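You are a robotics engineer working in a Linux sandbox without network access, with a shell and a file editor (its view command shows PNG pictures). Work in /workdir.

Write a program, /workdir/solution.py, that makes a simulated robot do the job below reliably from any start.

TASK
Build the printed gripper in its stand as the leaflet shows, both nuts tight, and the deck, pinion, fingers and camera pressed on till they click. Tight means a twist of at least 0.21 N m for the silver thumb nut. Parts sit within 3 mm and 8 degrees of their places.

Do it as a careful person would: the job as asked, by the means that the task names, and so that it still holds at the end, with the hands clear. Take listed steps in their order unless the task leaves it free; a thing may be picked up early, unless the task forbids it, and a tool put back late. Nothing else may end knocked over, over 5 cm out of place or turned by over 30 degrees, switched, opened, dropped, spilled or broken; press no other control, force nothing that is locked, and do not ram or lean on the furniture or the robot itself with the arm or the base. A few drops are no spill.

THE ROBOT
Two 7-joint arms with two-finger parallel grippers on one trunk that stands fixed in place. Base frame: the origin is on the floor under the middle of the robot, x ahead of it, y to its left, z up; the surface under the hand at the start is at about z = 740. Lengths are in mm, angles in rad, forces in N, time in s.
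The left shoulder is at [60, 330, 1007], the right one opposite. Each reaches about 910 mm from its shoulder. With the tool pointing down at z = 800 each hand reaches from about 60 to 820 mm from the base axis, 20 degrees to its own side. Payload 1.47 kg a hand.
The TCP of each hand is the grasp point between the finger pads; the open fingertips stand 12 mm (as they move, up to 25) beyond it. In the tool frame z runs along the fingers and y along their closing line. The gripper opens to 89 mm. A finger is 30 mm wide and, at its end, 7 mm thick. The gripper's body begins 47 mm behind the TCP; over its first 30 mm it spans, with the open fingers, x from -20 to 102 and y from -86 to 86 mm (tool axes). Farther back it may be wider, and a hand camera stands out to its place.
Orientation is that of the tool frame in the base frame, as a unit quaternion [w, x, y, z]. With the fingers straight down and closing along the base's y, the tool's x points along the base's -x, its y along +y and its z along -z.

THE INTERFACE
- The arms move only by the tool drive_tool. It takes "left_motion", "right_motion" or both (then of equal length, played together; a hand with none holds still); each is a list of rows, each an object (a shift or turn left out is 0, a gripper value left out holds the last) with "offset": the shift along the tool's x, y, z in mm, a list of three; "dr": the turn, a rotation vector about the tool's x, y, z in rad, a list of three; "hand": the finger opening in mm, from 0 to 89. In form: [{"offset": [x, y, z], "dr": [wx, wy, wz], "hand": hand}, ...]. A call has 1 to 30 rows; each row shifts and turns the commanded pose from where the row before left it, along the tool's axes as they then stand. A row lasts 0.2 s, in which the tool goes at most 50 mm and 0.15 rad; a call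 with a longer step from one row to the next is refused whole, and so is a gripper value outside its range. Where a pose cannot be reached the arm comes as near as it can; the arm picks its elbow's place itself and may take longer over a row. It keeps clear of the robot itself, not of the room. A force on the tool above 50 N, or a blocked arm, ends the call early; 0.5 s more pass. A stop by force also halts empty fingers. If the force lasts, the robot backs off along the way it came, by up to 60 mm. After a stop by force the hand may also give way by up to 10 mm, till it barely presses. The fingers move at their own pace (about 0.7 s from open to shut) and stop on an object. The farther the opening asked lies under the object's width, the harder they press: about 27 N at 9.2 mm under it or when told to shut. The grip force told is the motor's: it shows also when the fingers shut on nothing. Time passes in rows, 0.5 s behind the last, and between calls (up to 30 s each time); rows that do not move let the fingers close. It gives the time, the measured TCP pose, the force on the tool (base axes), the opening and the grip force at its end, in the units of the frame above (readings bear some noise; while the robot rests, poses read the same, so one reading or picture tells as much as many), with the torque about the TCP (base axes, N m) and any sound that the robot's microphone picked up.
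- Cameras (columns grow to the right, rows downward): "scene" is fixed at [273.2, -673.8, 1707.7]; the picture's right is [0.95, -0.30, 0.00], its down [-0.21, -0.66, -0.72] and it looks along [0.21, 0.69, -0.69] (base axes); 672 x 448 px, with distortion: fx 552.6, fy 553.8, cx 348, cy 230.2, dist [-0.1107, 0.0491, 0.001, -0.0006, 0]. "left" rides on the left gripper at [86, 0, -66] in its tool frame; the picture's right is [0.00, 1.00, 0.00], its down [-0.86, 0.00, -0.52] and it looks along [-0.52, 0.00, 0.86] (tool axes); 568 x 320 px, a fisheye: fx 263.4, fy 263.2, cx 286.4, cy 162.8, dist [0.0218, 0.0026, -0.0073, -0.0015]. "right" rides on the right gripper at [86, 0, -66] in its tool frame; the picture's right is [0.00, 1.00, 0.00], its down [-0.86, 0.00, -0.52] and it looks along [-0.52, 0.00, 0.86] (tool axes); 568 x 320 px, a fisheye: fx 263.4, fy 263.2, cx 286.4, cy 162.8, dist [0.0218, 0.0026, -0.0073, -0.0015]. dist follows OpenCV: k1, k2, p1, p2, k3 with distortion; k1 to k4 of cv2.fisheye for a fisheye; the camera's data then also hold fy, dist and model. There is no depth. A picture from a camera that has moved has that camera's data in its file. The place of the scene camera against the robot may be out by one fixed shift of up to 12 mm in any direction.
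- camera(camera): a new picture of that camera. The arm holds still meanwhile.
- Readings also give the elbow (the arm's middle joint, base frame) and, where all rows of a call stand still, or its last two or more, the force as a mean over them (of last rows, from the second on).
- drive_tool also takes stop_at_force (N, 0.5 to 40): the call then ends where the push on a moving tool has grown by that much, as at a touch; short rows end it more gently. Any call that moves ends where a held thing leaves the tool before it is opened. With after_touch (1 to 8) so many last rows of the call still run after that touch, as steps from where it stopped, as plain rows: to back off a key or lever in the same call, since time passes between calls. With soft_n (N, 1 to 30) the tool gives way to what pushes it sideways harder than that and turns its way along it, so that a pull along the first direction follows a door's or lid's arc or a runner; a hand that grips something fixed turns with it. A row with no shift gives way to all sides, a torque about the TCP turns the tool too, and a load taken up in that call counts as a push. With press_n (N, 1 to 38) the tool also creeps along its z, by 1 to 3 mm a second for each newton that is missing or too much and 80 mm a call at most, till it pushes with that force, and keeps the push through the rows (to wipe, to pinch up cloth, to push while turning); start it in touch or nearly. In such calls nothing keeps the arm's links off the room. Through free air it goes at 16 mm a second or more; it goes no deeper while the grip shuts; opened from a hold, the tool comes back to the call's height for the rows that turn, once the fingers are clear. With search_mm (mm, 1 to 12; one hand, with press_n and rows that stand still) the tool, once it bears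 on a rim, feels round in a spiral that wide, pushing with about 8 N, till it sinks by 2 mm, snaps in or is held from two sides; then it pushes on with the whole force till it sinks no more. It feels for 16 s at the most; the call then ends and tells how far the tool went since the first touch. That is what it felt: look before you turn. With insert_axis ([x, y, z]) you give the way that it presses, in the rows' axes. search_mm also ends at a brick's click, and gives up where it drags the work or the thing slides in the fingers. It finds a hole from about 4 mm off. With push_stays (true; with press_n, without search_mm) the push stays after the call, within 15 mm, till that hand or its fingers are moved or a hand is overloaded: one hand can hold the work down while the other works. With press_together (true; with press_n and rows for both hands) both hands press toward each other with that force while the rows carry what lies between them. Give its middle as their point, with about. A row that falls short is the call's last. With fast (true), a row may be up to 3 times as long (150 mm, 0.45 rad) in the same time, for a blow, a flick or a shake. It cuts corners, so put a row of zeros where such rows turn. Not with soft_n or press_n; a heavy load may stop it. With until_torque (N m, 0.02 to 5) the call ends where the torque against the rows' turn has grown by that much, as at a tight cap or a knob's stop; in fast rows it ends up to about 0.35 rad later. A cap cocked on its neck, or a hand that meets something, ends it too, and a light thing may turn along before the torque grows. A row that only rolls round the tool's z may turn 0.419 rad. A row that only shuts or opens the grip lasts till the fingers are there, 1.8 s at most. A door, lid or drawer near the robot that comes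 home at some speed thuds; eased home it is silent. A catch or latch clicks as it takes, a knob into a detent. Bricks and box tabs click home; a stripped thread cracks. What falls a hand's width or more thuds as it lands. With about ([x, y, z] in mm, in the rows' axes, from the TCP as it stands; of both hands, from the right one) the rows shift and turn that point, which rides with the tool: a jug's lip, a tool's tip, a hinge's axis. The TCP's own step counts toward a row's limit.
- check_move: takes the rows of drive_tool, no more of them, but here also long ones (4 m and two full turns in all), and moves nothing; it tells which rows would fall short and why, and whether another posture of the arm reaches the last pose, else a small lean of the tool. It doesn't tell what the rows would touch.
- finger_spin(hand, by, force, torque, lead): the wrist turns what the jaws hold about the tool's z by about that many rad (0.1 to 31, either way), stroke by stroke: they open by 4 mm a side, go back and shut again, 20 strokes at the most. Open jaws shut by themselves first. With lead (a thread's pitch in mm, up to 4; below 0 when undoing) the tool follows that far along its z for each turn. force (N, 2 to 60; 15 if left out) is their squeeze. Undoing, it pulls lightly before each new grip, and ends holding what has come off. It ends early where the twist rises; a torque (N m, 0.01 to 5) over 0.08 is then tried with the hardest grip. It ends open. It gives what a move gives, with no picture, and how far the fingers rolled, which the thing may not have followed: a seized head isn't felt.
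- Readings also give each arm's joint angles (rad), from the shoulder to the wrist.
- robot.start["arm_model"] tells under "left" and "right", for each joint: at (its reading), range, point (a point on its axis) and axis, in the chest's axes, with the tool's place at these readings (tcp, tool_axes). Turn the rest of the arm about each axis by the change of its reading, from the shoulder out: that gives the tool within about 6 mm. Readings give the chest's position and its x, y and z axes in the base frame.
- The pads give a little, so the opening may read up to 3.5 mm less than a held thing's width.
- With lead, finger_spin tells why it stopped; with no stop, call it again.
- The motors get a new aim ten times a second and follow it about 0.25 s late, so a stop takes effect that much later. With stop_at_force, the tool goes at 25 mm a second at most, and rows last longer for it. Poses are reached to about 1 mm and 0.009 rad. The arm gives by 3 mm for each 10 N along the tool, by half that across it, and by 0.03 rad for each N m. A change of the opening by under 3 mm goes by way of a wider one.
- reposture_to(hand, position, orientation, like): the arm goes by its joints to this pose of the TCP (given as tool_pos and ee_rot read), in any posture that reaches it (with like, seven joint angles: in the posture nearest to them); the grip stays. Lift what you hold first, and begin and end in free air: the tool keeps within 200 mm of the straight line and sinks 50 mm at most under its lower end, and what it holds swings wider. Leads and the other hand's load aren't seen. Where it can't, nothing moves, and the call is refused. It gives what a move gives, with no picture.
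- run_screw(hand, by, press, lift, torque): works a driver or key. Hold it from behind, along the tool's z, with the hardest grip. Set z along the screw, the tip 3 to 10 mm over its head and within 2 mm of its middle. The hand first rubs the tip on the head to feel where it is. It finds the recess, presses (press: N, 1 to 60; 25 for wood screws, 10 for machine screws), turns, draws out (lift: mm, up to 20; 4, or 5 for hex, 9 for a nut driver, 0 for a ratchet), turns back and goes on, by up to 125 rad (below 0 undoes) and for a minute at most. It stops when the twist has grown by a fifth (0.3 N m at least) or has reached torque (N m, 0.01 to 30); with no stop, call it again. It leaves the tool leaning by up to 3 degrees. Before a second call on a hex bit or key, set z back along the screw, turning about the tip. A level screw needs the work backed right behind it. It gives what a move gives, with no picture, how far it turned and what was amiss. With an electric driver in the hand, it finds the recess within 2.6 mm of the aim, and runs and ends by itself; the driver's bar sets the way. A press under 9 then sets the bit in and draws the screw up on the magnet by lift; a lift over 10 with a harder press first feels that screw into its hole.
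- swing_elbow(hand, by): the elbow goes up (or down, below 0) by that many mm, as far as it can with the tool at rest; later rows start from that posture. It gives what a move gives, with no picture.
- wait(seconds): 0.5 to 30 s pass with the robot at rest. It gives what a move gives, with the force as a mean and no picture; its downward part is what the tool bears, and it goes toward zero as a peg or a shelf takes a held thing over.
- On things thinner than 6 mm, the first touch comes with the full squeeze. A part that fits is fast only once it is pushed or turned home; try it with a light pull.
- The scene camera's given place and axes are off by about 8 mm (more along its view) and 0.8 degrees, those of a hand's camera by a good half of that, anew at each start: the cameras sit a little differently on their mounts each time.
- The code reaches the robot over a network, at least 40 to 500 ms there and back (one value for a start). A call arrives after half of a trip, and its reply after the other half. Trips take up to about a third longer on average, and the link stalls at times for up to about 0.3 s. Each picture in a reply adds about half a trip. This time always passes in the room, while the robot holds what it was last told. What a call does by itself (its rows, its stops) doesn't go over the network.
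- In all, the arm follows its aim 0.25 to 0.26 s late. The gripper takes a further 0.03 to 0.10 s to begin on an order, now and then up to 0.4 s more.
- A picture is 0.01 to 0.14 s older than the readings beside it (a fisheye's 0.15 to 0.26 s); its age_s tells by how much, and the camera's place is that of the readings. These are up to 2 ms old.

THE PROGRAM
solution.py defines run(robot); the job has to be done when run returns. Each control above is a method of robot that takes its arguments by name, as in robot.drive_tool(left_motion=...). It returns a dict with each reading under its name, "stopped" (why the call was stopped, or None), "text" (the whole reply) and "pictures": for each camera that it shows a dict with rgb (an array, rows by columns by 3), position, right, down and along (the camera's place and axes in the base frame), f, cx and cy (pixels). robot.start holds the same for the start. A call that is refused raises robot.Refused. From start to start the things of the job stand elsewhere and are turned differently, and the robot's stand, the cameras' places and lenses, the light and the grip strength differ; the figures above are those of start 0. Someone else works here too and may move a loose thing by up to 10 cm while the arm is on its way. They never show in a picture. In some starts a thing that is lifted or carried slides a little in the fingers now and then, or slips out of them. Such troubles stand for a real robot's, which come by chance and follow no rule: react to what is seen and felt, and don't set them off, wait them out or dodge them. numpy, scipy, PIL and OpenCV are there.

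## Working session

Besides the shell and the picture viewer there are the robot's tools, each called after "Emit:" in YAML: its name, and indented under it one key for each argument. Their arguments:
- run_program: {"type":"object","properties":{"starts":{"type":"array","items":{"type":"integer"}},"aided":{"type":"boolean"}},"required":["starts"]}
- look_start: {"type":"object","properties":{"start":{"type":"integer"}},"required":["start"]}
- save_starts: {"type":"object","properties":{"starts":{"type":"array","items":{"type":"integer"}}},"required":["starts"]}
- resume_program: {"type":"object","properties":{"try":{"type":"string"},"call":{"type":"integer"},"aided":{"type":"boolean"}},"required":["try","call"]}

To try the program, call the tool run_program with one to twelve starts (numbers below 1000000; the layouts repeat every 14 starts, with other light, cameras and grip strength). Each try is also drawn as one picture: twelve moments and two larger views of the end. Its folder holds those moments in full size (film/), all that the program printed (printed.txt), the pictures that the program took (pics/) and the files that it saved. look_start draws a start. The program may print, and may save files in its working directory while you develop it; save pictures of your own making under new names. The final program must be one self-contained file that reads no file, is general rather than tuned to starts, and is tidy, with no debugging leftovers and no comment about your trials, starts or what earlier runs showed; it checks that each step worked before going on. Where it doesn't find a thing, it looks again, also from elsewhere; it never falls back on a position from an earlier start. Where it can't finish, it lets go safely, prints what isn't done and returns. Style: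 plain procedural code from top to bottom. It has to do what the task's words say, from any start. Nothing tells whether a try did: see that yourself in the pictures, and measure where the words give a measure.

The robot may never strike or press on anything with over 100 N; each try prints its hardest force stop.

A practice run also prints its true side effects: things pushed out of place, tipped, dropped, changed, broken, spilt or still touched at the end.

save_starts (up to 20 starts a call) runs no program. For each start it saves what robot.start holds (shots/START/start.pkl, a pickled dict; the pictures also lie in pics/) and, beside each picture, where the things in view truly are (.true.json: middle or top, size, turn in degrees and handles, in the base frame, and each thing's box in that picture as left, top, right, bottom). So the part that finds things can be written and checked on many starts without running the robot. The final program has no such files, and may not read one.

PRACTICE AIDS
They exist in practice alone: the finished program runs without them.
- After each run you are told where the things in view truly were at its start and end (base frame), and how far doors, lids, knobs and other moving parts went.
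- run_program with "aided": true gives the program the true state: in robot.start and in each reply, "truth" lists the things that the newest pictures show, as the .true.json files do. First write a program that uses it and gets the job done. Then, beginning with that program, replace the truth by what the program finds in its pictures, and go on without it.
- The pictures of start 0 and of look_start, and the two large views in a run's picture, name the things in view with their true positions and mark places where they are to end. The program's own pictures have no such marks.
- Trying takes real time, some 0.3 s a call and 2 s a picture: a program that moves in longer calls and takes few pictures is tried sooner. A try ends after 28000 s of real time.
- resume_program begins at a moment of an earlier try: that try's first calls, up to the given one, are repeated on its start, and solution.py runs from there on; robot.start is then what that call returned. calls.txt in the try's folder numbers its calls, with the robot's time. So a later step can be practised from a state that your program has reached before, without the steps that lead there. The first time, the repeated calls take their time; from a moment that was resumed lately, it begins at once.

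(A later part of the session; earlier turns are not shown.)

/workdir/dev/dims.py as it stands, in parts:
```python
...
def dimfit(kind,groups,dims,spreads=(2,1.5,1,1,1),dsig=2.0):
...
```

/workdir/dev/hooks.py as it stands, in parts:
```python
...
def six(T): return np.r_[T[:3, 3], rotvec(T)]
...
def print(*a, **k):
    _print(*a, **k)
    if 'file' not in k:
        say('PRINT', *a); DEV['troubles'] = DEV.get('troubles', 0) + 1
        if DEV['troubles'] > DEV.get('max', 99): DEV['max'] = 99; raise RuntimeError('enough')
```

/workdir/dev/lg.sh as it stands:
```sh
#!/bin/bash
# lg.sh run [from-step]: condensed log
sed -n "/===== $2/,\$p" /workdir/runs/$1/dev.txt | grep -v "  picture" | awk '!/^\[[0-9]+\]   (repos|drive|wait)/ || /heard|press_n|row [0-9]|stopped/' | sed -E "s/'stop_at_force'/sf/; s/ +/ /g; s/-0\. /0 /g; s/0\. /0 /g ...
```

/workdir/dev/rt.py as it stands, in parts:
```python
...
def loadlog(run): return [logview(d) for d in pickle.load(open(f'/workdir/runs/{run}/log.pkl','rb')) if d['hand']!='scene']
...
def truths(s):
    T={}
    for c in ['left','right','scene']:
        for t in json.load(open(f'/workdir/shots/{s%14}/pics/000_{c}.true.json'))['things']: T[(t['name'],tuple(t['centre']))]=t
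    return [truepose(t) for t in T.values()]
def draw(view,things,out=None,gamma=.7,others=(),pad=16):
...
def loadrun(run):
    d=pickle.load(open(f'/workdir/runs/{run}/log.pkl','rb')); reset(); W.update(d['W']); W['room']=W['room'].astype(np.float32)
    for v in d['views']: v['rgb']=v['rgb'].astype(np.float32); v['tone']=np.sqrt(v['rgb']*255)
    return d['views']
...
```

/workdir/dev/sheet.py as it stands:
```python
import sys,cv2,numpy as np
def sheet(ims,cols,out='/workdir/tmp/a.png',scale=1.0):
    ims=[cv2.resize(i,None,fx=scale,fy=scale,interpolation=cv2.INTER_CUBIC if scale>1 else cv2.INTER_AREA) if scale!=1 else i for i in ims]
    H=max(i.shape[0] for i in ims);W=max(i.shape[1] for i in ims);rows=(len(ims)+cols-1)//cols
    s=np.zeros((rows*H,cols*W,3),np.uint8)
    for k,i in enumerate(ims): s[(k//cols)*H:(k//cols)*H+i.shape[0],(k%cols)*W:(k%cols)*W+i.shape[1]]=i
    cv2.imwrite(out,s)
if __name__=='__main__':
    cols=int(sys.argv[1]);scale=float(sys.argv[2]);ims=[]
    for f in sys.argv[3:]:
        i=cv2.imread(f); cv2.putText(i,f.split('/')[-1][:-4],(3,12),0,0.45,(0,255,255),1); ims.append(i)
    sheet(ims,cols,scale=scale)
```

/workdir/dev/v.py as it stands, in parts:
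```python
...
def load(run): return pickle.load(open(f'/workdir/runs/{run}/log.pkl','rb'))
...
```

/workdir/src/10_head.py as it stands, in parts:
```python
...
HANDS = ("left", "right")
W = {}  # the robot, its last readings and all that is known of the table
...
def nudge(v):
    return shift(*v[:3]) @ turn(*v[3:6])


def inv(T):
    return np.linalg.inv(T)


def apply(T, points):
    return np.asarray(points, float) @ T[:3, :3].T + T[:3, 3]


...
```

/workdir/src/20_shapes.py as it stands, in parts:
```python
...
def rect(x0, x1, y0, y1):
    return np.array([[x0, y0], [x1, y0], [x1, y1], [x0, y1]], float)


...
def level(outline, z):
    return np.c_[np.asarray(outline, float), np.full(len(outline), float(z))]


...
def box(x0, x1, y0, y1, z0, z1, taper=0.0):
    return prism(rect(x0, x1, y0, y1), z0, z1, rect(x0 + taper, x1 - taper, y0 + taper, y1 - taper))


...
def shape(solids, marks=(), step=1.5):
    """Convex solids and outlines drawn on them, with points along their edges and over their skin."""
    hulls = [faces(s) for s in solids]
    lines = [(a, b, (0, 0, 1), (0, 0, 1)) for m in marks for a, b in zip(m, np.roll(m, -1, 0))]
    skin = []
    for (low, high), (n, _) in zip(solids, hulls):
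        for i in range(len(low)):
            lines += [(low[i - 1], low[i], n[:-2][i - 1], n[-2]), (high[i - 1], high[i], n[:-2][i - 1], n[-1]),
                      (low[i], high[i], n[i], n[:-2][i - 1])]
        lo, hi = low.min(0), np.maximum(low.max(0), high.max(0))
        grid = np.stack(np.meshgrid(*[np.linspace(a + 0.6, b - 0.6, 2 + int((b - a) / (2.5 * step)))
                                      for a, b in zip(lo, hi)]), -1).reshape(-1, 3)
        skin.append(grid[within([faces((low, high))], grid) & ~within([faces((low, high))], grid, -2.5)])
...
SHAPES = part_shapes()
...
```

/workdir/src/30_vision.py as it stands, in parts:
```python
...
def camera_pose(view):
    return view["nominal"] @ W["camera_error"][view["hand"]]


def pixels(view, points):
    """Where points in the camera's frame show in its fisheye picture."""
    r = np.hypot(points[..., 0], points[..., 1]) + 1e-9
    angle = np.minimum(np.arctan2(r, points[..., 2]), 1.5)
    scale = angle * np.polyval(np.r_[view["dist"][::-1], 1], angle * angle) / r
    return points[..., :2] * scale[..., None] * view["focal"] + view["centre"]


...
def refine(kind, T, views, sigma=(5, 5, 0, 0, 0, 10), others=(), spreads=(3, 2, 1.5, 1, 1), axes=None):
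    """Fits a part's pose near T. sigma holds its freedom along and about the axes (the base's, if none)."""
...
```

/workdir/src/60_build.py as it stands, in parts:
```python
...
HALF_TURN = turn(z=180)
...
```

```bash
cd /workdir; dev/lg.sh 018_start3 "right nut" 260 | sed -n 1,40p; cat dev/c7.py; grep -n -A12 "===== deck" runs/013_start3/dev.txt | head -5; dev/lg.sh 013_start3 "deck" 200 | head -30
```

```text
[214] ===== right nut
[219] inspect nut 0.59 [468.2 180.4 740.3 0 0 -1.7] moved 0.7
[228] nut in hand [-1.36 0.27 34.74] 0.63 first [ 0.14 0.06 -0.33 0.07 0.36 -0.01] 0.63 now [-0.46 0.07 0.98 0.06 -1.74 0 ] 0.71
[228] support deck [ 0.04 0.11 0 0 0 -0.05] 0.61
[230] drive l n=19 {sf: 5} [606.3, 66.3, 853.2] F [0.9, -0.8, 0.2] M [-0.09, -0.09, -0.02] w 27.9 24.2 row 14: TOUCH 
[230] lowered [ 0.21 0.19 5.03 0.17 -0.18 -0.2 ]
[231] finge l n=0 {'by': 31, 'force': 15, 'torque': 0.3, 'lead': 1.0} [604.9, 67.1, 851.9] F [0.4, 0.0, -0.4] M [0.01, 0.01, -0.01] w 42.0 0.1 fingers rolled=19.373 | strokes=7
[231] spun [ -0.36 1.18 3.73 -0.86 0.13 150.1 ]
[232] finge l n=0 {'by': 31, 'force': 15, 'torque': 0.3, 'lead': 1.0} [605.9, 66.0, 851.8] F [1.0, 0.8, 0.0] M [0.03, 0.0, -0.01] w 41.5 0.1 the twist at the wrist rose to the torque asked for fingers rolled=18.378 | strokes=8
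[232] spun [ 0.04 2.41 3.63 -0.08 -0.06 166.01]
[237] placed [-0.35 -0.97 0 0 0 -0.02] 0.63 free [-0.26 -0.45 1.96 -0.17 -0.33 0.03] 0.26
[237] truth nut [75.6 -1.5 84.7] yaw -153.0 tilt 0 [813.0, 836.0]
[237] truth nut [324.7 58.2 10.7] yaw 24.0 tilt 0 [740.0, 763.0]
[237] CHECKPOINT rightnut
[237] ===== left nut
[237] plan_fetch nut 2.3s {'hand': 'right', 'grip': array([ -0., -0., 30., -127., 127., 0.]), 'width': 28, 'gap': 5, 'above': array([ 665., -181., 835., -133., 121., 0.]), 'landing': array([470., 20., 740., 0., 0., 0.]), 'release': array([ 470., 20., 770., -12
[243] inspect nut 0.61 [ 664.7 -182.7 740.3 0 0 2.4] moved 1.7
[252] drive r n=12 {sf: 3} [471.3, 20.2, 770.1] F [-0.4, -0.1, 0.5] M [0.02, 0.03, 0.01] w 27.9 22.9 row 11 (right hand): TOUCH 
[259] inspect nut 0.65 [472. 22.5 740.3 0 0 0.4] moved 3.2
[269] nut in hand [-0.41 0.3 34.5 ] 0.61 first [-0.21 -0.08 0.42 0.05 -1.28 0 ] 0.66 now [-1.1 0.07 1.27 0.07 -1.73 0.01] 0.72
[269] support deck [-0.15 0.12 0 0 0 -0.37] 0.65
[271] drive l n=19 {sf: 5} [606.1, 214.6, 853.2] F [0.7, -0.1, 0.7] M [-0.07, -0.02, -0.01] w 27.5 25.4 row 12: TOUCH 
[271] lowered [ 0.17 0.06 5.64 -0.29 -0.19 -0.03]
[272] finge l n=0 {'by': 31, 'force': 15, 'torque': 0.3, 'lead': 1.0} [606.5, 214.1, 851.3] F [-0.3, 0.2, 0.1] M [0.01, 0.0, -0.02] w 41.6 0.0 fingers rolled=19.199 | strokes=7
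[272] spun [ 1.39 -0.43 3.75 -0.75 0.93 160.03]
[273] finge l n=0 {'by': 31, 'force': 15, 'torque': 0.3, 'lead': 1.0} [606.3, 214.7, 847.7] F [0.2, 0.3, 1.4] M [-0.01, 0.03, 0.02] w 41.0 0.0 fingers rolled=15.708 | strokes=6
[273] spun [ 1.01 0.76 0.15 -0.1 -0.37 159.69]
[274] finge l n=0 {'by': 31, 'force': 15, 'torque': 0.3, 'lead': 1.0} [606.7, 214.0, 847.3] F [-0.9, 0.0, -0.2] M [0.01, -0.02, 0.01] w 41.7 0.0 the twist at the wrist rose to the torque asked for fingers rolled=3.211 | strokes=4
[274] spun [ 0.38 -0.26 -0.25 -0.25 0.31 -30.54]
[279] placed [ 0.08 -0.1 0 0 0 0 ] 0.68 free [-0.34 0.12 -0.19 0.54 0.96 -0.01] 0.69
[279] truth nut [74.6 -0.5 84.7] yaw -152.0 tilt 0 [813.0, 836.0]
[279] truth nut [-73.4 -0.3 84.7] yaw -13.0 tilt 0 [813.0, 836.0]
[279] CHECKPOINT leftnut
[279] ===== right finger
[283] inspect finger 0.75 [492.3 287.3 740.3 0 0 175.7] moved 0.4
[293] finger in hand [-1.31 0.34 30 ] 0.87 first [-0.21 0.03 0.4 -0.07 -0.37 0.04] 0.89 now [-0.14 0.04 -0.41 0.07 1.27 0 ] 0.91
[293] support rack [-0.4 -0.21 0 0 0 -0.06] 0.47
[295] drive l n=29 {sf: 5} [614.7, 114.1, 847.8] F [-0.1, 0.9, 0.9] M [-0.01, -0.02, -0.03] w 34.9 27.8 row 24: TOUCH heard=snap
[295] lowered [ 0.06 0.34 3.34 -0.02 0.06 0 ]
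[296] drive l n=10 {'press_n': 10, 'soft_n': 2} [615.0, 113.0, 847.5] F [-1.2, 0.0, 10.4] M [0.08, 0.01, 0.07] w 34.9 27.7 
from rt import *
import time,sys
def setup(s,upto):
    V,A=loadcal(s); W.update(pickle.load(open(f'/workdir/tmp/W{s}.pkl','rb'))); W['read']=pickle.load(open(f'/workdir/shots/{s}/start.pkl','rb')); map_room(V); B={'stand':W['things'][0]}
    for k,T in known():
        if k=='cover': add_thing('rest',raised(T,-REST_HEIGHT),True)
    for name,sup,off,depth,press in STEPS:
        kind=name.split()[-1]; goal=B[sup]['pose']@off; th=[t for t in W['things'] if t['kind']==kind and not t['fixed']][0]
        if name==upto: return th,goal
        th.update(pose=goal,fixed=True); B[name]=th
def why(hand,T,width,gap,grounds):
    P=hand_skin(round(width+2*gap)); Q=apply(T,P); i,j=np.clip(Q[:,:2]-FLOOR_CORNER+.5,0,np.subtract(FLOOR_CELLS,1)).astype(int).T; h=Q[:,2]-grounds[0][i,j]; k=h.argmin()
    if h[k]<.5: return f'hand {h[k]:.0f} at {P[k].round()}'
    if apply(T,hand_skin(round(width)))[:,2].min()<W['table']+.7: return 'table'
    ab=hovering(T,P,grounds[1])
    for n,U in (('grasp',T),('above',ab)):
        q=posture(hand,U)
        if q is None: return n+' ik'+f' {U[2,3]-T[2,3]:.0f}'
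        if not reachable(hand,U,grounds[0]): return n+' arm'
    return 'ok'
if __name__=='__main__':
  import collections
  for s,name in ((0,'mast'),(0,'back rack'),(0,'front rack'),(1,'right finger'),(1,'left finger'),(2,'right finger'),(2,'left finger'),(7,'left finger'),(6,'cover'),(8,'cover'),(9,'deck')):
    th,goal=setup(s,name); k=th['kind']
    print(s,name,th['pose'][:2,3].round(),heading(th['pose']).round()); print('  goal',[why('left',goal@G,w,3.5,(terrain(1,th),terrain(10,th))) for G,w in upright_grips(k)])
    g=surroundings(th,th['pose'],1); print('  src',[why('left',th['pose']@G,w,3.5,g) for G,w in upright_grips(k)])
    for h in HANDS: print('  ',h,collections.Counter(why(h,th['pose']@G,w,3.5,g)[:9] for G,w,r in tilted_grips(k,th['pose'])).most_common(6))
1:[93] ===== deck
2-[94]   drive l n=1  [604.6, 140.5, 831.0] F [0.9, 0.2, 0.4] M [0.01, 0.0, -0.03] w 66.4 0.1  
3-[95]   repos l n=0  [721.1, 294.2, 909.8] F [0.4, 0.1, 0.2] M [-0.01, 0.02, 0.0] w 66.4 0.0  
4-[96]   repos l n=0  [720.3, 294.1, 795.7] F [-0.7, 0.1, 0.3] M [0.0, 0.0, 0.01] w 66.4 0.0  
5-[98]   picture 0:deck
[93] ===== deck
[98] inspect deck 0.67 [ 735.9 333.2 740.3 0 0 -112. ] moved 0.6
[108] deck in hand [40.2 0.03 26.33] 0.64 first [ 0 -0.01 -0.02 0.04 -0.2 -0.03] 0.65 now [-0.01 0 -0.06 0.02 -0.03 0.1 ] 0.66
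[108] support case [0 0 0 0 0 -0.] 0.0
[110] drive l n=18 {sf: 5} [604.9, 100.2, 819.2] F [0.6, 0.3, -1.0] M [-0.02, 0.02, 0.01] w 54.0 26.1 row 12: TOUCH 
[110] lowered [ 0.03 0.35 3.38 -0.15 0.08 0.04]
[111] drive l n=10 {'press_n': 6, 'soft_n': 2} [605.2, 100.0, 815.7] F [-1.9, 1.0, 6.1] M [0.09, 0.1, 0.14] w 54.0 26.0 heard=snap
[112] pushed [ 0.23 0.65 -0.02 -0.15 0.08 0.04]
[116] placed [ 0.33 0.54 0 0 0 -0.12] 0.8 free [ 0.19 0.49 0.29 -0.37 0.01 -0.22] 0.83
[116] truth deck [ 1.6 -2.4 64.7] yaw -0.0 tilt 0 [790.0, 820.0]
[116] CHECKPOINT deck
[116] ===== pinion
[121] inspect pinion 0.61 [438.5 341. 740.3 0 0 23.1] moved 0.9
[131] pinion in hand [ 0.06 -0.68 38.07] 0.53 first [-1.57 0.05 0.08 -0.02 3.57 0.01] 0.57 now [-0.29 0.24 0.43 0 0.33 0.02] 0.55
[131] support deck [-0.13 0.16 0 0 0 -0.07] 0.68
[133] drive l n=27 {sf: 5} [605.2, 139.7, 834.0] F [-0.1, 0.5, 0.7] M [0.05, -0.02, -0.05] w 15.9 27.3 row 26: TOUCH heard=snap
[133] lowered [-0.48 0.22 -1.7 0.15 0.21 0.2 ]
[137] placed [ 0.89 0.66 0 0 0 0.08] 0.56 free [ 0.41 -0.27 -1.27 -0.05 0.65 0.05] 0.61
[137] truth pinion [ 2.6 -0.4 66.7] yaw 179.0 tilt 0 [796.0, 817.0]
[137] CHECKPOINT pinion
[137] ===== back rack
[141] inspect rack 0.82 [395.7 203.7 740.3 0 0 172.9] moved 0.6
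[151] rack in hand [20.62 -2.24 39.88] 0.75 first [ 0.58 -0.16 -0.97 -0.17 -0.48 0.1 ] 0.77 now [ 0.05 0.05 -0.05 -0.09 0.61 0.05] 0.72
[151] support deck [-0.01 0.02 0 0 0 -0.05] 0.81
[153] drive l n=23 {sf: 5} [623.8, 109.6, 835.5] F [0.7, 0.2, 1.0] M [0.07, -0.01, 0.03] w 8.5 28.1 row 22: TOUCH 
[153] lowered [ 0.51 0.19 -1.95 0.04 0.03 0 ]
[157] placed [-0.94 -0.22 0 0 0 0.19] 0.71 free [ 0.17 0.01 -1.68 -0.08 0.13 -0.26] 0.73
[157] truth rack [10.6 16.6 74.7] yaw -1.0 tilt 0 [796.0, 834.0]
[157] CHECKPOINT backrack
[157] ===== front rack
```

```bash
cd /workdir; dev/lg.sh 015_start3 "pinion" 170 | grep -v plan_ | head -50; dev/lg.sh 017_start3 "cover" 170 | head -30;  dev/lg.sh 016_start3 "cover" 170 | head -20; dev/lg.sh 008_start3 "case" 170 | head -30; cat dev/g3.py dev/dims.py
```

```text
[116] ===== pinion
[121] inspect pinion 0.63 [438.9 340.9 740.3 0 0 22.8] moved 0.6
[131] pinion in hand [ 0.29 -0.2 39.76] 0.52 first [-0.49 0.27 0.64 -0.07 -0.28 0.06] 0.57 now [-0.94 0.21 0.87 0 0.72 -0.01] 0.56
[131] support deck [-0.02 0.12 0 0 0 0.05] 0.7
[133] drive l n=29 {sf: 5} [605.0, 140.7, 835.8] F [0.3, 0.0, 0.4] M [0.03, 0.01, -0.02] w 16.0 27.4 row 28: TOUCH heard=snap
[133] lowered [-0.47 0.53 0.1 0.2 -0.15 -0.02]
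[137] placed [ 0.36 -0.42 0 0 0 -0.04] 0.76 free [ 0.25 -0.32 0.46 -0.52 0.66 0 ] 0.76
[137] truth pinion [ 1.6 -0.4 66.7] yaw 179.0 tilt 0 [796.0, 817.0]
[137] CHECKPOINT pinion
[137] ===== back rack
[141] inspect rack 0.83 [395.8 203.6 740.3 0 0 173. ] moved 0.6
[151] rack in hand [21.04 -2.51 39.97] 0.63 first [ 0.48 0.51 -0.8 0.14 -0.18 -0.49] 0.76 now [ 0.08 0.51 -0.46 0.18 1.2 -0.23] 0.72
[151] support deck [-0.24 0.02 0 0 0 0.06] 0.79
[153] drive l n=25 {sf: 5} [624.3, 110.3, 835.6] F [0.1, -0.5, 1.0] M [0.01, -0.02, 0.02] w 8.6 27.8 row 22: TOUCH 
[153] lowered [-0.07 -0.19 -0.21 -0.01 0.03 0.17]
[157] placed [-0.03 0.06 0 0 0 0.02] 0.76 free [-0.09 0 -0.4 -0.25 0.91 -0.03] 0.79
[157] truth rack [10.6 16.6 74.7] yaw -0.0 tilt 0 [796.0, 834.0]
[157] CHECKPOINT backrack
[157] ===== front rack
[162] inspect rack 0.77 [503.5 386.6 740.3 0 0 -58.6] moved 0.6
[172] rack in hand [20.49 -2.12 41.52] 0.73 first [ 0.37 0.01 -0.54 0.03 -0.25 -0.1 ] 0.76 now [ 0.82 -0.15 -1.64 0.11 0.67 0.17] 0.72
[172] support deck [-0.13 -0.09 0 0 0 0.2 ] 0.86
[174] drive l n=25 {sf: 5} [586.8, 169.3, 847.9] F [-1.0, -0.2, 0.1] M [0.0, 0.02, -0.04] w 8.3 27.9 row 9: TOUCH 
[174] lowered [-0.01 -0.07 10.99 0.12 -0.09 0.18]
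[175] drive l n=10 {'press_n': 10, 'soft_n': 2} [585.8, 169.2, 836.6] F [-2.2, 0.4, 9.1] M [0.06, 0.09, 0.0] w 8.3 28.1 
[176] pushed [-0.58 0.72 0.07 -0.04 0.4 -0.14]
[180] placed [-0.4 -0.11 0 0 0 0.7 ] 0.47 free [-0.1 0.47 -0.22 0.94 -0.52 0.76] 0.51
[180] truth rack [ -6.4 -17.4 74.7] yaw 180.0 tilt 0 [796.0, 834.0]
[180] truth rack [11.6 15.6 74.7] yaw -0.0 tilt 0 [796.0, 834.0]
[180] CHECKPOINT frontrack
[180] ===== cover
[185] inspect cover 0.77 [781.9 94.6 754.6 0 0 89.8] moved 0.4
[180] ===== cover
[180] plan_fetch cover 1.1s {'hand': 'left', 'grip': array([ 26., 1., 19., 174., 1., -23.]), 'width': 54, 'gap': 5, 'above': array([781., 121., 837., 116., 118., -10.]), 
[184] inspect cover 0.8 [782.1 94.9 754.6 0 0 89.8] moved 0.1
[193] drive l n=12 {sf: 3} [428.7, -15.3, 765.6] F [-0.8, -0.5, 0.6] M [0.02, 0.01, 0.0] w 54.5 27.0 row 9: TOUCH 
[199] inspect cover 0.68 [428.6 -40.7 740.3 0 0 88.9] moved 1.6
[208] cover in hand [-0.43 0.23 22.9 ] 0.57 first [-0.02 -0.09 -0.9 -0.04 0.1 0.17] 0.86 now [ 0 0.02 -0.81 0.17 -0.05 0.19] 0.79
[208] support deck [ 0.28 0.02 0 0 0 0.13] 0.77
[210] drive l n=30 {sf: 5} [604.7, 140.5, 830.9] F [0.9, -0.1, 0.2] M [-0.04, 0.02, 0.03] w 54.0 25.2 row 30: TOUCH 
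[210] lowered [-0.15 0.44 -0.36 -0.04 -0.06 0.21]
[214] placed [-0.15 0.17 0 0 0 -0.09] 0.73 free [-0.13 0.24 0.79 -0.2 -0.14 0.07] 0.87
[214] truth cover [ 1.6 -0.4 70.7] yaw -0.0 tilt 0 [808.0, 813.0]
[214] CHECKPOINT cover
[214] ===== right nut
[219] inspect nut 0.57 [467.8 180.3 740.3 0 0 -1.9] moved 1.0
[228] nut in hand [-0.74 0.1 34.19] 0.62 first [ 0.42 0.05 -0.17 -0.04 -1.13 0 ] 0.67 now [-0.23 0.21 0.74 0.1 -2.07 0 ] 0.74
[228] support deck [ 0.07 -0.07 0 0 0 0.21] 0.61
[230] drive l n=19 {sf: 5} [605.4, 66.4, 852.6] F [0.2, -0.5, 0.8] M [-0.05, -0.08, -0.02] w 28.2 26.6 row 14: TOUCH 
[230] lowered [ 0.36 -0.06 4.98 0.19 -0.26 -0.03]
[231] finge l n=0 {'by': 31, 'force': 15, 'torque': 0.3, 'lead': 1.0} [604.5, 67.1, 851.6] F [-0.4, 0.3, 0.5] M [0.0, -0.03, 0.03] w 41.5 0.1 fingers rolled=19.373 | stro
[231] spun [ -0.31 0.15 3.98 -0.63 0.02 149.23] s rolled: 19.373
strokes: 7
[232] finge l n=0 {'by': 31, 'force': 15, 'torque': 0.3, 'lead': 1.0} [603.1, 66.3, 850.3] F [-1.0, 0.7, 0.6] M [0.0, 0.03, 0.02] w 41.8 0.1 fingers rolled=15.708 | strok
[232] spun [ 0.61 -0.85 2.69 -0.63 -0.91 148.73] s rolled: 15.708
strokes: 6
[233] finge l n=0 {'by': 31, 'force': 15, 'torque': 0.3, 'lead': 1.0} [603.3, 66.1, 851.0] F [0.6, -0.7, 0.3] M [-0.01, 0.02, 0.0] w 41.5 0.0 the twist at the wrist rose 
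[233] spun [ 0.36 -0.48 3.39 1.12 1.29 -169.58] s rolled: 2.443
strokes: 3
stopped: the twist at the wrist rose to the torque asked for
[235] drive l n=10 {'press_n': 10, 'soft_n': 2} [603.6, 62.9, 832.1] F [-2.3, -1.2, 8.3] M [0.26, -0.01, 0.07] w 43.1 3.6 
[236] pushed [ 4.22 0.18 -14.1 0.1 1.97 -169.58]
[180] ===== cover
[180] plan_fetch cover 1.2s {'hand': 'left', 'grip': array([ 26., 1., 19., 174., 1., -23.]), 'width': 54, 'gap': 5, 'above': array([781., 121., 805., 116., 118., -10.]), 
[184] inspect cover 0.72 [781.9 94.7 754.6 0 0 89.9] moved 0.3
[191] repos l n=0 [427.8, -15.0, 909.5] F [-1.6, -1.2, -0.1] M [-0.01, -0.02, -0.01] w 43.9 0.0 heard=thud
[192] repos l n=0 [428.1, -14.8, 909.3] F [0.2, -0.8, -0.2] M [-0.02, 0.01, -0.01] w 43.9 0.2 stopped: the held thing left the tool 
[50] ===== case
[55] inspect case 0.56 [478. -10.3 740.3 0 0 -84.5] moved 0.4
[65] case in hand [ -0.28 0.19 45.37 126.46 127.83 0.1 ] 0.5473203438676589 first [ 0.22 0.12 -0.58 0.31 0.28 0.08] 0.6146526897722262 now [ 0.18 0.09 -0.59 0.34 0.53 -0.
[65] support stand [-0.04 -0.2 0 0 0 -0.05] 0.7037681510261048
[67] drive_too l t=106.6 n=18 {sf: 5} [604.9, 140.1, 798.7] F [-0.9, 0.2, -0.2] M [-0.01, 0.02, -0.04] w 55.8 24.8 row 14: TOUCH 
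[67] lowered [ 0.22 -0.11 5.74 0.17 -0.09 0.23]
[68] drive_too l t=124.2 n=8 {'press_n': 12, 'search_mm': 4} [605.3, 141.0, 793.0] F [-4.5, -8.2, 10.0] M [-0.13, 0.15, -0.47] w 55.8 25.3 
[68] searched [-0.04 0.3 0.04 0.17 -0.89 0.23]
[72] placed [-0.23 -0.39 0 0 0 -0.3 ] 0.6605456390739319 free [-0.24 0.2 0.55 0.3 -0.22 0.02] 0.6986111191039363
[72] truth case [ 0.6 -0.4 31.7] yaw -0.0 tilt 0 [748.0, 796.0]
[72] CHECKPOINT case
[72] ===== motor
[77] inspect motor 0.63 [599.2 -35.9 740.3 0 0 41.1] moved 0.7
[87] motor in hand [ -0.1 0.25 41. -179.86 -1.06 0.06] 0.6721609553197411 first [ 0.23 -0.04 -0.31 0.04 0.07 0 ] 0.6753181331690106 now [ 0.58 -0.1 -0.76 0.21 0.29 -0.14]
[87] support case [-0.18 0.21 0 0 0 -0.09] 0.6714156516537069
[89] drive_too l t=156.8 n=30 {sf: 5} [604.5, 140.2, 793.4] F [-0.1, -0.2, -0.2] M [-0.01, 0.0, -0.02] w 34.8 25.4 row 29: TOUCH 
[89] lowered [-0.22 -0.11 0.26 -0.03 -0.04 -0.04]
[93] placed [ 0.47 -0.06 0 0 0 -0.4 ] 0.6191610973262955 free [-1. -0.26 0.75 -0.19 1.06 0.27] 0.7167855683601349
[93] truth motor [ 1.6 -0.4 42.7] yaw 90.0 tilt 0 [753.0, 813.0]
[93] CHECKPOINT motor
[93] ===== deck
[98] inspect deck 0.68 [ 736. 333.1 740.3 0 0 -112. ] moved 0.6
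[108] deck in hand [ 40.15 0.1 26.04 -0.2 -180 0.13] 0.6429228926617746 first [ 0.06 0.02 -0.02 0.17 -0.17 -0.03] 0.66412174742969 now [ 0.01 0.01 0.03 0.18 -0.17 0.04] 0
[108] support case [0 0 0 0 0 -0.] 0.0
[110] drive_too l t=190.2 n=16 {sf: 5} [605.1, 100.6, 821.5] F [-0.6, -0.3, 0.2] M [0.06, 0.02, 0.05] w 54.2 25.9 row 11: TOUCH 
[110] lowered [-0.47 0.32 6.37 -0.16 0.57 0.2 ]
[111] drive_too l t=192.5 n=8 {'press_n': 10} [605.7, 100.6, 814.5] F [-3.0, 1.7, 7.1] M [0.41, 0.14, 0.15] w 54.2 25.5 
[111] pressed 10 [-0.44 0.91 -0.68 0.08 0.49 0.36]
[112] drive_too l t=194.8 n=8 {'press_n': 20} [605.4, 99.2, 813.7] F [-8.5, 1.5, 18.4] M [0.25, 0.33, 0.27] w 54.2 26.1 
[112] pressed 20 [ 1.04 0.62 -1.6 0.08 0.33 0.36]
from dims import *
import sys
def motor(h=17.6,c=4,z1=8,z2=26,z3=34,hb=17.3,top=60):
    return shape([prism(rounded(h,h,c,1),0,z1),prism(rounded(hb,hb,c+1,1),z1,z2),prism(rounded(h,h,c,1),z2,z3), prism(circle(11), z3, 36), prism(circle(2.5, n=12), 36, top)], step=2)
SHAPES['motor']=motor()
G=[];D=[]
for run,s in [('006_start3',3),('006_start6',6)]+[(f'005_start{s}',s) for s in range(12)]:
    if run.startswith('005'): _,A=loadcal(s)
    else: A=loadrun(run)
    T=[T for k,T in truths(s) if k=='motor'][0]; T[2,3]=W['table']
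    for v in A: v['nominal']=camera_pose(v)
    W['camera_error']={h:np.eye(4) for h in HANDS}
    C=[v for v in A if v['hand']=='left' and shown('motor',T,v)>.95]
    C=sorted(C,key=lambda v:np.linalg.norm(v['nominal'][:3,3]-T[:3,3]))[:5]
    if not C: continue
    U,sup=refine('motor',T,C,(2,2,0,0,0,2),spreads=(3,2,2,1,1))
    print(run,len(C),int(np.linalg.norm(C[0]['nominal'][:3,3]-T[:3,3])),six(inv(T)@U),round(sup,2))
    G.append(dict(views=C,poses=[U]*len(C),sigma=[2,2,0.01,0,0,2],frames=lambda x,C=C,S=U:[inv(v['nominal'])@S@nudge(x) for v in C]))
    D.append(draw(C[0],[('motor',U)],300))
dimfit('motor',G,[('x',17.6,1),('y',17.6,1),('x',13.6,1),('y',13.6,1),('x',17.3,1),('y',17.3,1),('z',0),('z',8),('z',26),('z',34),('z',36),('z',60),('r',11),('r',2.5)],(2,2,1.5,1.5,1,1,1))
sheet(D[:8],4,'/workdir/tmp/o.png')
"""generic dimension fit: groups = [(n_params, sigma, frames(x)->list of to_camera, views, poses, others)], dims=[(axis,value,sym)]"""
from rt import *
def dimfit(kind,groups,dims,spreads=(2,1.5,1,1,1),dsig=2.0):
    nd=len(dims); d=np.zeros(nd); X=[np.zeros(len(g['sigma'])) for g in groups]
    def basis(P):
        B=np.zeros((nd,len(P),3))
        for j,(ax,val,*sym) in enumerate(dims):
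            if ax=='r':
                c=np.array([sym[0] if sym else 0,0]); q=P[:,:2]-c; r=np.linalg.norm(q,axis=1); m=(r<val+0.02)&(r>val*0.96); B[j,m,:2]=q[m]/r[m,None]
            else:
                a='xyz'.index(ax); B[j,np.abs(P[:,a]-val)<0.02,a]=1
                if sym: B[j,np.abs(P[:,a]+val)<0.02,a]=-1
        return B
    S=[[(v,)+visible_edges(kind,T,v,g.get('others',())) for v,T in zip(g['views'],g['poses'])] for g in groups]
    for sp in spreads:
        Hd=np.eye(nd)/dsig**2; gd=-d/dsig**2; back=[]; sup=[]; cnt=np.zeros(nd)
        for g,x,sights in zip(groups,X,S):
            sig=np.array(g['sigma'],float); free=np.flatnonzero(sig); n=len(free); H=np.zeros((n+nd,n+nd)); b=np.zeros(n+nd)
            H[:n,:n]=np.diag(sig[free]**-2.); b[:n]=-x[free]/sig[free]**2
            now=g['frames'](x); var=[g['frames'](x+0.01*np.eye(len(x))[j]) for j in free]
            for i,(v,P0,al) in enumerate(sights):
                if len(P0)<5: continue
                B=basis(P0); P=P0+np.tensordot(d,B,1); uv,nr=edge_pixels(v,now[i],P,al); miss,con=nearest_edges(v,uv,nr,sp)
                w=np.clip((con-2)/15,0,1)/(1+(2*miss/sp)**2)**2
                J=np.array([np.sum((pixels(v,apply(f[i],P))-uv)*nr,1)/0.01 for f in var]+[np.sum((pixels(v,apply(now[i],P+0.01*Bj))-uv)*nr,1)/0.01 for Bj in B])
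                H+=(J*w)@J.T; b+=J@(w*miss); sup.append(np.clip((con-2)/6,0,1)*np.exp(-.5*(miss/.7)**2)); cnt+=(np.abs(J[n:])*w).sum(1)
            Hi=np.linalg.inv(H[:n,:n]); Hd+=H[n:,n:]-H[n:,:n]@Hi@H[:n,n:]; gd+=b[n:]-H[n:,:n]@Hi@b[:n]; back.append((free,Hi,H[:n,n:],b[:n]))
        dd=np.linalg.solve(Hd,gd); d+=dd
        for x,(free,Hi,C,b) in zip(X,back): x[free]+=Hi@(b-C@dd)
    print(kind,'support',np.concatenate(sup).mean().round(3),' '.join(f'{a[0]}{a[1]}->{a[1]+e:.2f}({int(c)})' for a,e,c in zip(dims,d,cnt)))
    return X
```

```bash
cd /workdir; sed -n 1,16p runs/016_start3/dev.txt | sed -E 's/ +/ /g' | cut -c1-160; echo; sed -n 1,16p runs/017_start3/dev.txt | sed -E 's/ +/ /g' | cut -c1-160; sed -n '185,193p' runs/016_start3/calls.txt; for s in $(seq 0 13); do python3 - <<E
import json
for c in ['scene']:
    for t in json.load(open('/workdir/shots/$s/pics/000_'+c+'.true.json'))['things']:
        if t['name']=='driver board': print($s,t['centre'],t['yaw'],t['tilt'],t['foot_top_z'],end='; ')
E
done
```

```text
[180] ===== cover
[180] plan_fetch cover 1.2s {'hand': 'left', 'grip': array([ 26., 1., 19., 174., 1., -23.]), 'width': 54, 'gap': 5, 'above': array([781., 121., 805., 116., 118.
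[181] drive l n=1 [584.1, 169.9, 876.6] F [0.3, 0.0, -0.7] M [0.01, 0.01, -0.01] w 63.8 0.1 
[182] repos l n=0 [780.5, 120.2, 804.2] F [0.2, 0.3, -0.1] M [-0.03, 0.02, 0.03] w 63.8 0.2 
[184] picture 0:cover
[184] inspect cover 0.72 [781.9 94.7 754.6 0. 0. 89.9] moved 0.3
[185] drive l n=1 [780.4, 120.1, 804.2] F [1.1, 0.3, 0.3] M [0.03, -0.01, -0.03] w 63.8 0.0 
[186] drive l n=8 {'stop_at_force': 8} [780.8, 118.9, 772.8] F [0.0, -0.7, -0.4] M [-0.01, -0.01, -0.02] w 63.8 0.0 
[187] drive l n=1 [780.6, 119.1, 772.5] F [-0.8, -0.1, 1.7] M [-0.03, 0.03, -0.01] w 54.4 26.2 
[189] picture 1:cover
[190] drive l n=4 [779.9, 119.4, 806.3] F [0.2, 0.9, -1.1] M [0.0, -0.03, -0.03] w 54.4 26.8 
[191] repos l n=0 [427.8, -15.0, 909.5] F [-1.6, -1.2, -0.1] M [-0.01, -0.02, -0.01] w 43.9 0.0 heard=thud
[192] repos l n=0 [428.1, -14.8, 909.3] F [0.2, -0.8, -0.2] M [-0.02, 0.01, -0.01] w 43.9 0.2 stopped: the held thing left the tool 

[180] ===== cover
[180] plan_fetch cover 1.1s {'hand': 'left', 'grip': array([ 26., 1., 19., 174., 1., -23.]), 'width': 54, 'gap': 5, 'above': array([781., 121., 837., 116., 118.
[181] drive l n=1 [584.1, 169.9, 876.5] F [0.9, 0.2, 0.4] M [0.01, 0.0, -0.03] w 63.6 0.1 
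[182] repos l n=0 [780.3, 119.8, 837.3] F [0.3, 0.0, 0.6] M [0.01, 0.01, 0.0] w 63.6 0.0 
[184] picture 0:cover
[184] inspect cover 0.8 [782.1 94.9 754.6 0. 0. 89.8] moved 0.1
[185] drive l n=1 [780.7, 119.6, 836.9] F [1.1, 0.3, 0.3] M [0.03, -0.01, -0.03] w 63.6 0.0 
[186] drive l n=16 {'stop_at_force': 8} [780.3, 119.7, 773.9] F [0.1, -0.7, -0.9] M [-0.02, -0.01, -0.02] w 63.6 0.0 
[187] drive l n=1 [780.3, 120.0, 774.5] F [0.3, -0.4, 0.1] M [0.0, -0.01, 0.02] w 54.5 26.9 
[189] picture 1:cover
[190] drive l n=7 [781.3, 120.7, 840.4] F [-0.2, -0.7, -1.1] M [0.03, 0.0, -0.01] w 54.5 26.6 
[191] repos l n=0 [427.6, -14.7, 835.5] F [-0.2, -0.4, -0.5] M [0.05, 0.0, 0.02] w 54.5 26.4 
[192] drive l n=14 {'stop_at_force': 5} [427.3, -15.3, 770.2] F [-0.2, 1.2, -0.9] M [0.01, -0.03, 0.01] w 54.5 26.6 
[193] drive l n=12 {'stop_at_force': 3} [428.7, -15.3, 765.6] F [-0.8, -0.5, 0.6] M [0.02, 0.01, 0.0] w 54.5 27.0 row 9: TOUCH 
[194] drive l n=1 [428.7, -15.3, 765.6] F [0.9, 0.1, 0.4] M [-0.01, 0.01, -0.01] w 61.9 0.0 
[195] drive l n=7 [428.7, -14.2, 833.0] F [0.5, -0.3, 0.4] M [0.01, -0.04, -0.01] w 61.9 0.1 
185 320.4 s drive_tool
186 322.8 s drive_tool
187 324.6 s drive_tool
188 325.8 s wait
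189 326.0 s camera
190 327.9 s drive_tool
191 330.7 s reposture_to
192 331.6 s reposture_to
0 [509.0, -21.0, 746.0] -180.0 90 [740.0, 753.0]; 1 [471.0, -23.0, 746.0] -169.0 90 [740.0, 753.0]; 2 [444.0, 200.0, 746.0] -33.0 90 [740.0, 753.0]; 3 [677.0, -9.0, 746.0] 172.0 90 [740.0, 753.0]; 4 [778.0, -51.0, 746.0] 2.0 90 [740.0, 753.0]; 5 [621.0, 278.0, 746.0] -58.0 90 [740.0, 753.0]; 6 [422.0, -63.0, 746.0] -56.0 90 [740.0, 753.0]; 7 [520.0, -178.0, 746.0] -119.0 90 [740.0, 753.0]; 8 [734.0, 71.0, 746.0] 40.0 90 [740.0, 753.0]; 9 [653.0, 256.0, 746.0] 123.0 90 [740.0, 753.0]; 10 [624.0, -60.0, 746.0] -74.0 90 [740.0, 753.0]; 11 [435.0, 10.0, 746.0] 133.0 90 [740.0, 753.0]; 12 [538.0, -116.0, 746.0] 119.0 90 [740.0, 753.0]; 13 [737.0, -73.0, 746.0] -127.0 90 [740.0, 753.0]; 
```

```bash
cd /workdir/dev; grep -n "picture.*board" ../runs/018_start3/dev.txt; cat > /tmp/a.py <<'E'
import sys; sys.path.insert(0,'/workdir/dev')
from rt import *
V=loadrun('018_start3')
B=[v for v in V if 'board' in v['tag']]
ims=[]
for v in B[:5]:
    c=pixels(v,apply(inv(camera_pose(v))@v['tool'],[-8,0,35 if v is not B[0] and v is not B[2] else 70])).astype(int); r=70
    o=v['rgb'][max(0,c[1]-r):c[1]+r,c[0]-r:c[0]+r][::-1,::-1,::-1]; o=cv2.resize((255*(o/255)**.7).astype(np.uint8),(450,450),interpolation=cv2.INTER_CUBIC); ims.append(o)
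sheet(ims,3,'/workdir/tmp/o.png')
E
python3 /tmp/a.py
```

```text
230:[401]   picture 28:board
235:[406]   picture 29:board
242:[414]   picture 30:board
249:[421]   picture 31:board
253:[426]   picture 32:board
267:[436]   picture 33:board
```

View /workdir/tmp/o.png

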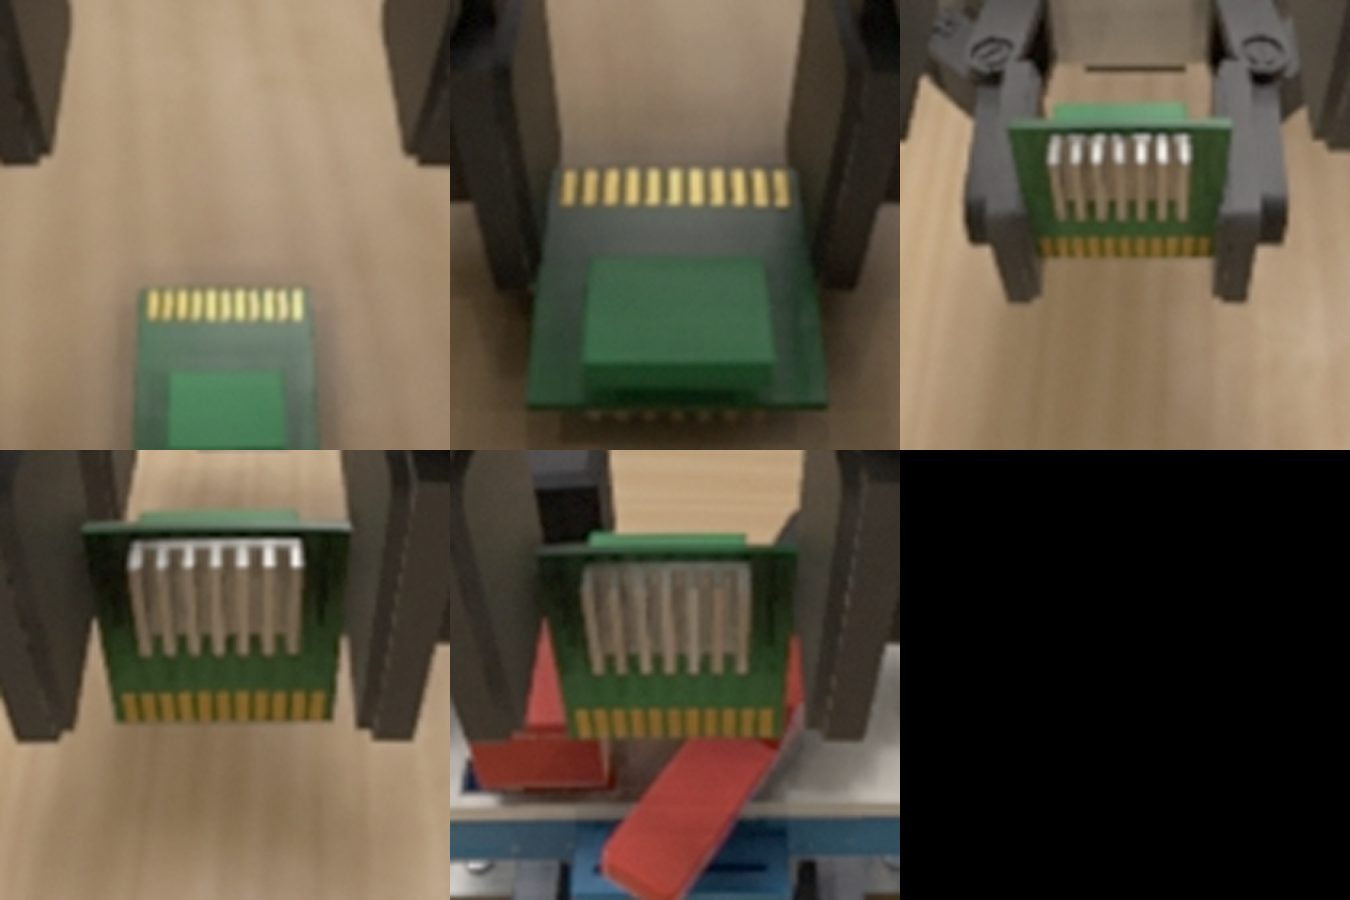

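```bash
cd /workdir; python3 - <<'E'
import re
p='src/20_shapes.py'; s=open(p).read()
s=s.replace('''    lines = [(a, b, (0, 0, 1), (0, 0, 1)) for m in marks for a, b in zip(m, np.roll(m, -1, 0))]
''','''    facing = [(0, np.sign(m[0, 1]), 0) if np.ptp(m[:, 2]) else (0, 0, 1) for m in marks]
    lines = [(a, b, n, n) for m, n in zip(marks, facing) for a, b in zip(m, np.roll(m, -1, 0))]
''')
open(p,'w').write(s)
E
cd dev; cat > g6.py <<'E'
from dims import *
def board(zs0=16,zs1=37.6,xs=11,ys=6.5,zc0=.6,zc1=7,xc=16):
    return shape([box(-18,18,-.8,.8,0,40),box(-11.01*1.01,11.01*1.01,.8,6.4,21.8,37.5),box(-xs,xs,-ys,-.8,zs0,zs1)],[level(rect(-xc,xc,zc0,zc1),y)[:,[0,2,1]] for y in(-.8,.8)])
SHAPES['board']=board()
V=loadrun('018_start3'); G=[];D=[]
E0=dict(W['camera_error'])
def add(C,T,sig):
    U,s=refine('board',T,C,sig,spreads=(4,3,2,2,1,1)); print(six(inv(T)@U),round(s,2))
    G.append(dict(views=C,poses=[U]*len(C),sigma=[1,1,1,1,1,1],frames=lambda x,C=C,S=U:[inv(v['nominal'])@S@nudge(x) for v in C])); D.append((C[0],len(G)-1))
for v in V: v['nominal']=camera_pose(v)
W['camera_error']={h:np.eye(4) for h in HANDS}
b=lambda i:[t for t in V[i]['things'] if t['kind']=='board'][0]
T=b(30)['pose']; T=max((T,T@HALF_TURN),key=lambda T:T[2,1])
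add([V[28],V[29]],T,(1,1,1,1,1,1))
for i in (31,32):
    T=V[i]['tool']@b(32)['in_hand']; T=max((T,T@HALF_TURN),key=lambda T:-T[:3,1]@V[i]['tool'][:3,0]); add([V[i]],T,(1,1,1,1,1,1))
A=loadlog('003_start2'); T=[t for t in truths(2) if t[0]=='board'][0][1]
for i in range(74,82): add([A[i]],T,(3,3,.5,.3,.3,1))
dims=[('x',18,1),('z',40),('x',11.01*1.01,1),('y',6.4),('z',21.8),('z',37.5),('x',11,1),('y',-6.5),('z',16),('z',37.6),('x',16,1),('z',.6),('z',7)]
X=dimfit('board',G,dims,(3,2,2,1.5,1.5,1,1,1))
sheet([draw(v,[('board',G[k]['poses'][0])],340) for v,k in D[:4]],4,'/workdir/tmp/o.png')
E
python3 g6.py
```

```text
[ 0.22 -0.8  -0.62 -1.02 -0.34 -0.01] 0.69
[-0.14  0.46 -0.37  0.95  0.04  0.06] 0.66
[-0.16  1.61  0.95  2.16  0.04  0.27] 0.52
[-1.2  -0.43  0.15  0.02  0.5  -0.04] 0.75
[-1.92 -0.4   0.85  0.04  0.26 -0.03] 0.69
[-0.86  0.15  0.37 -0.    0.29 -0.05] 0.33
[-0.45 -0.2   0.49  0.    0.37  0.06] 0.53
[-0.62 -0.18  0.71 -0.01  0.37  0.06] 0.56
[ 0.27 -0.13  1.16  0.06  0.53  0.06] 0.62
[ 1.07 -0.26  1.67  0.01 -0.42  0.04] 0.61
[ 1.2  -0.28  2.05  0.03  0.35  0.02] 0.66
board support 0.724 x18->17.81(542) z40->38.85(233) x11.1201->10.74(203) y6.4->6.21(174) z21.8->20.97(98) z37.5->36.70(126) x11->11.24(107) y-6.5->-6.08(74) z16->14.93(13) z37.6->36.85(54) x16->15.85(75) z0.6->0.05(151) z7->7.08(131)
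```

View /workdir/tmp/o.png

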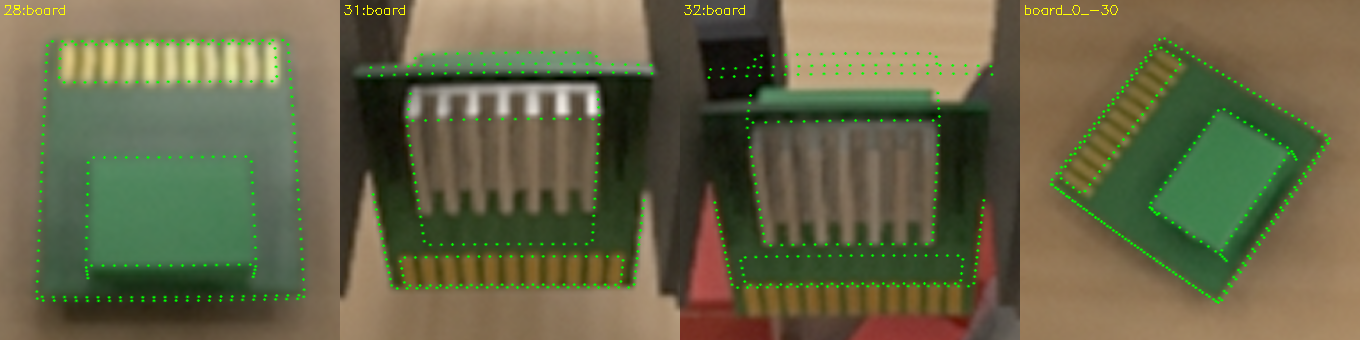

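```bash
cd /workdir/dev; sed -i 's/zs0=16,/zs0=21.7,/; s/zc0=.6,zc1=7,/zc0=.9,zc1=7.8,/; s/(.z.,16),/("z",21.7),/; s/(.z.,.6),(.z.,7)/("z",.9),("z",7.8),("z",0)/; s/; add(\[V\[i\]\],T,(1,1,1,1,1,1))/; T=T@shift(z=-7*(i==32)); add([V[i]],T,(2,2,2,2,2,2))/' g6.py; python3 g6.py
```

```text
[ 0.22 -0.33 -0.85 -0.17 -0.34 -0.03] 0.7
[-0.15  0.25 -0.45  0.42  0.05  0.02] 0.72
[-0.28  1.16  0.89  1.94  0.5  -0.76] 0.59
[-1.2  -0.59  0.2  -0.05  0.51 -0.04] 0.77
[-1.93 -0.54  0.9  -0.06  0.28 -0.03] 0.75
[-0.45  0.11  0.4  -0.02  0.05 -0.03] 0.32
[-0.45 -0.19  0.9   0.02  0.34  0.06] 0.54
[-0.62 -0.14  0.69  0.01  0.37  0.06] 0.55
[ 0.13 -0.21  1.28  0.08  0.49  0.05] 0.58
[ 1.06 -0.35  1.18  0.06  0.26  0.03] 0.7
[ 1.17 -0.32  1.68  0.05  0.47  0.01] 0.72
board support 0.767 x18->17.81(552) z40->39.92(277) x11.1201->10.75(207) y6.4->6.26(173) z21.8->22.10(108) z37.5->37.76(132) x11->11.23(114) y-6.5->-6.02(49) z21.7->21.85(14) z37.6->37.87(29) x16->15.85(102) z0.9->1.41(159) z7.8->8.41(172) z0->1.44(200)
```

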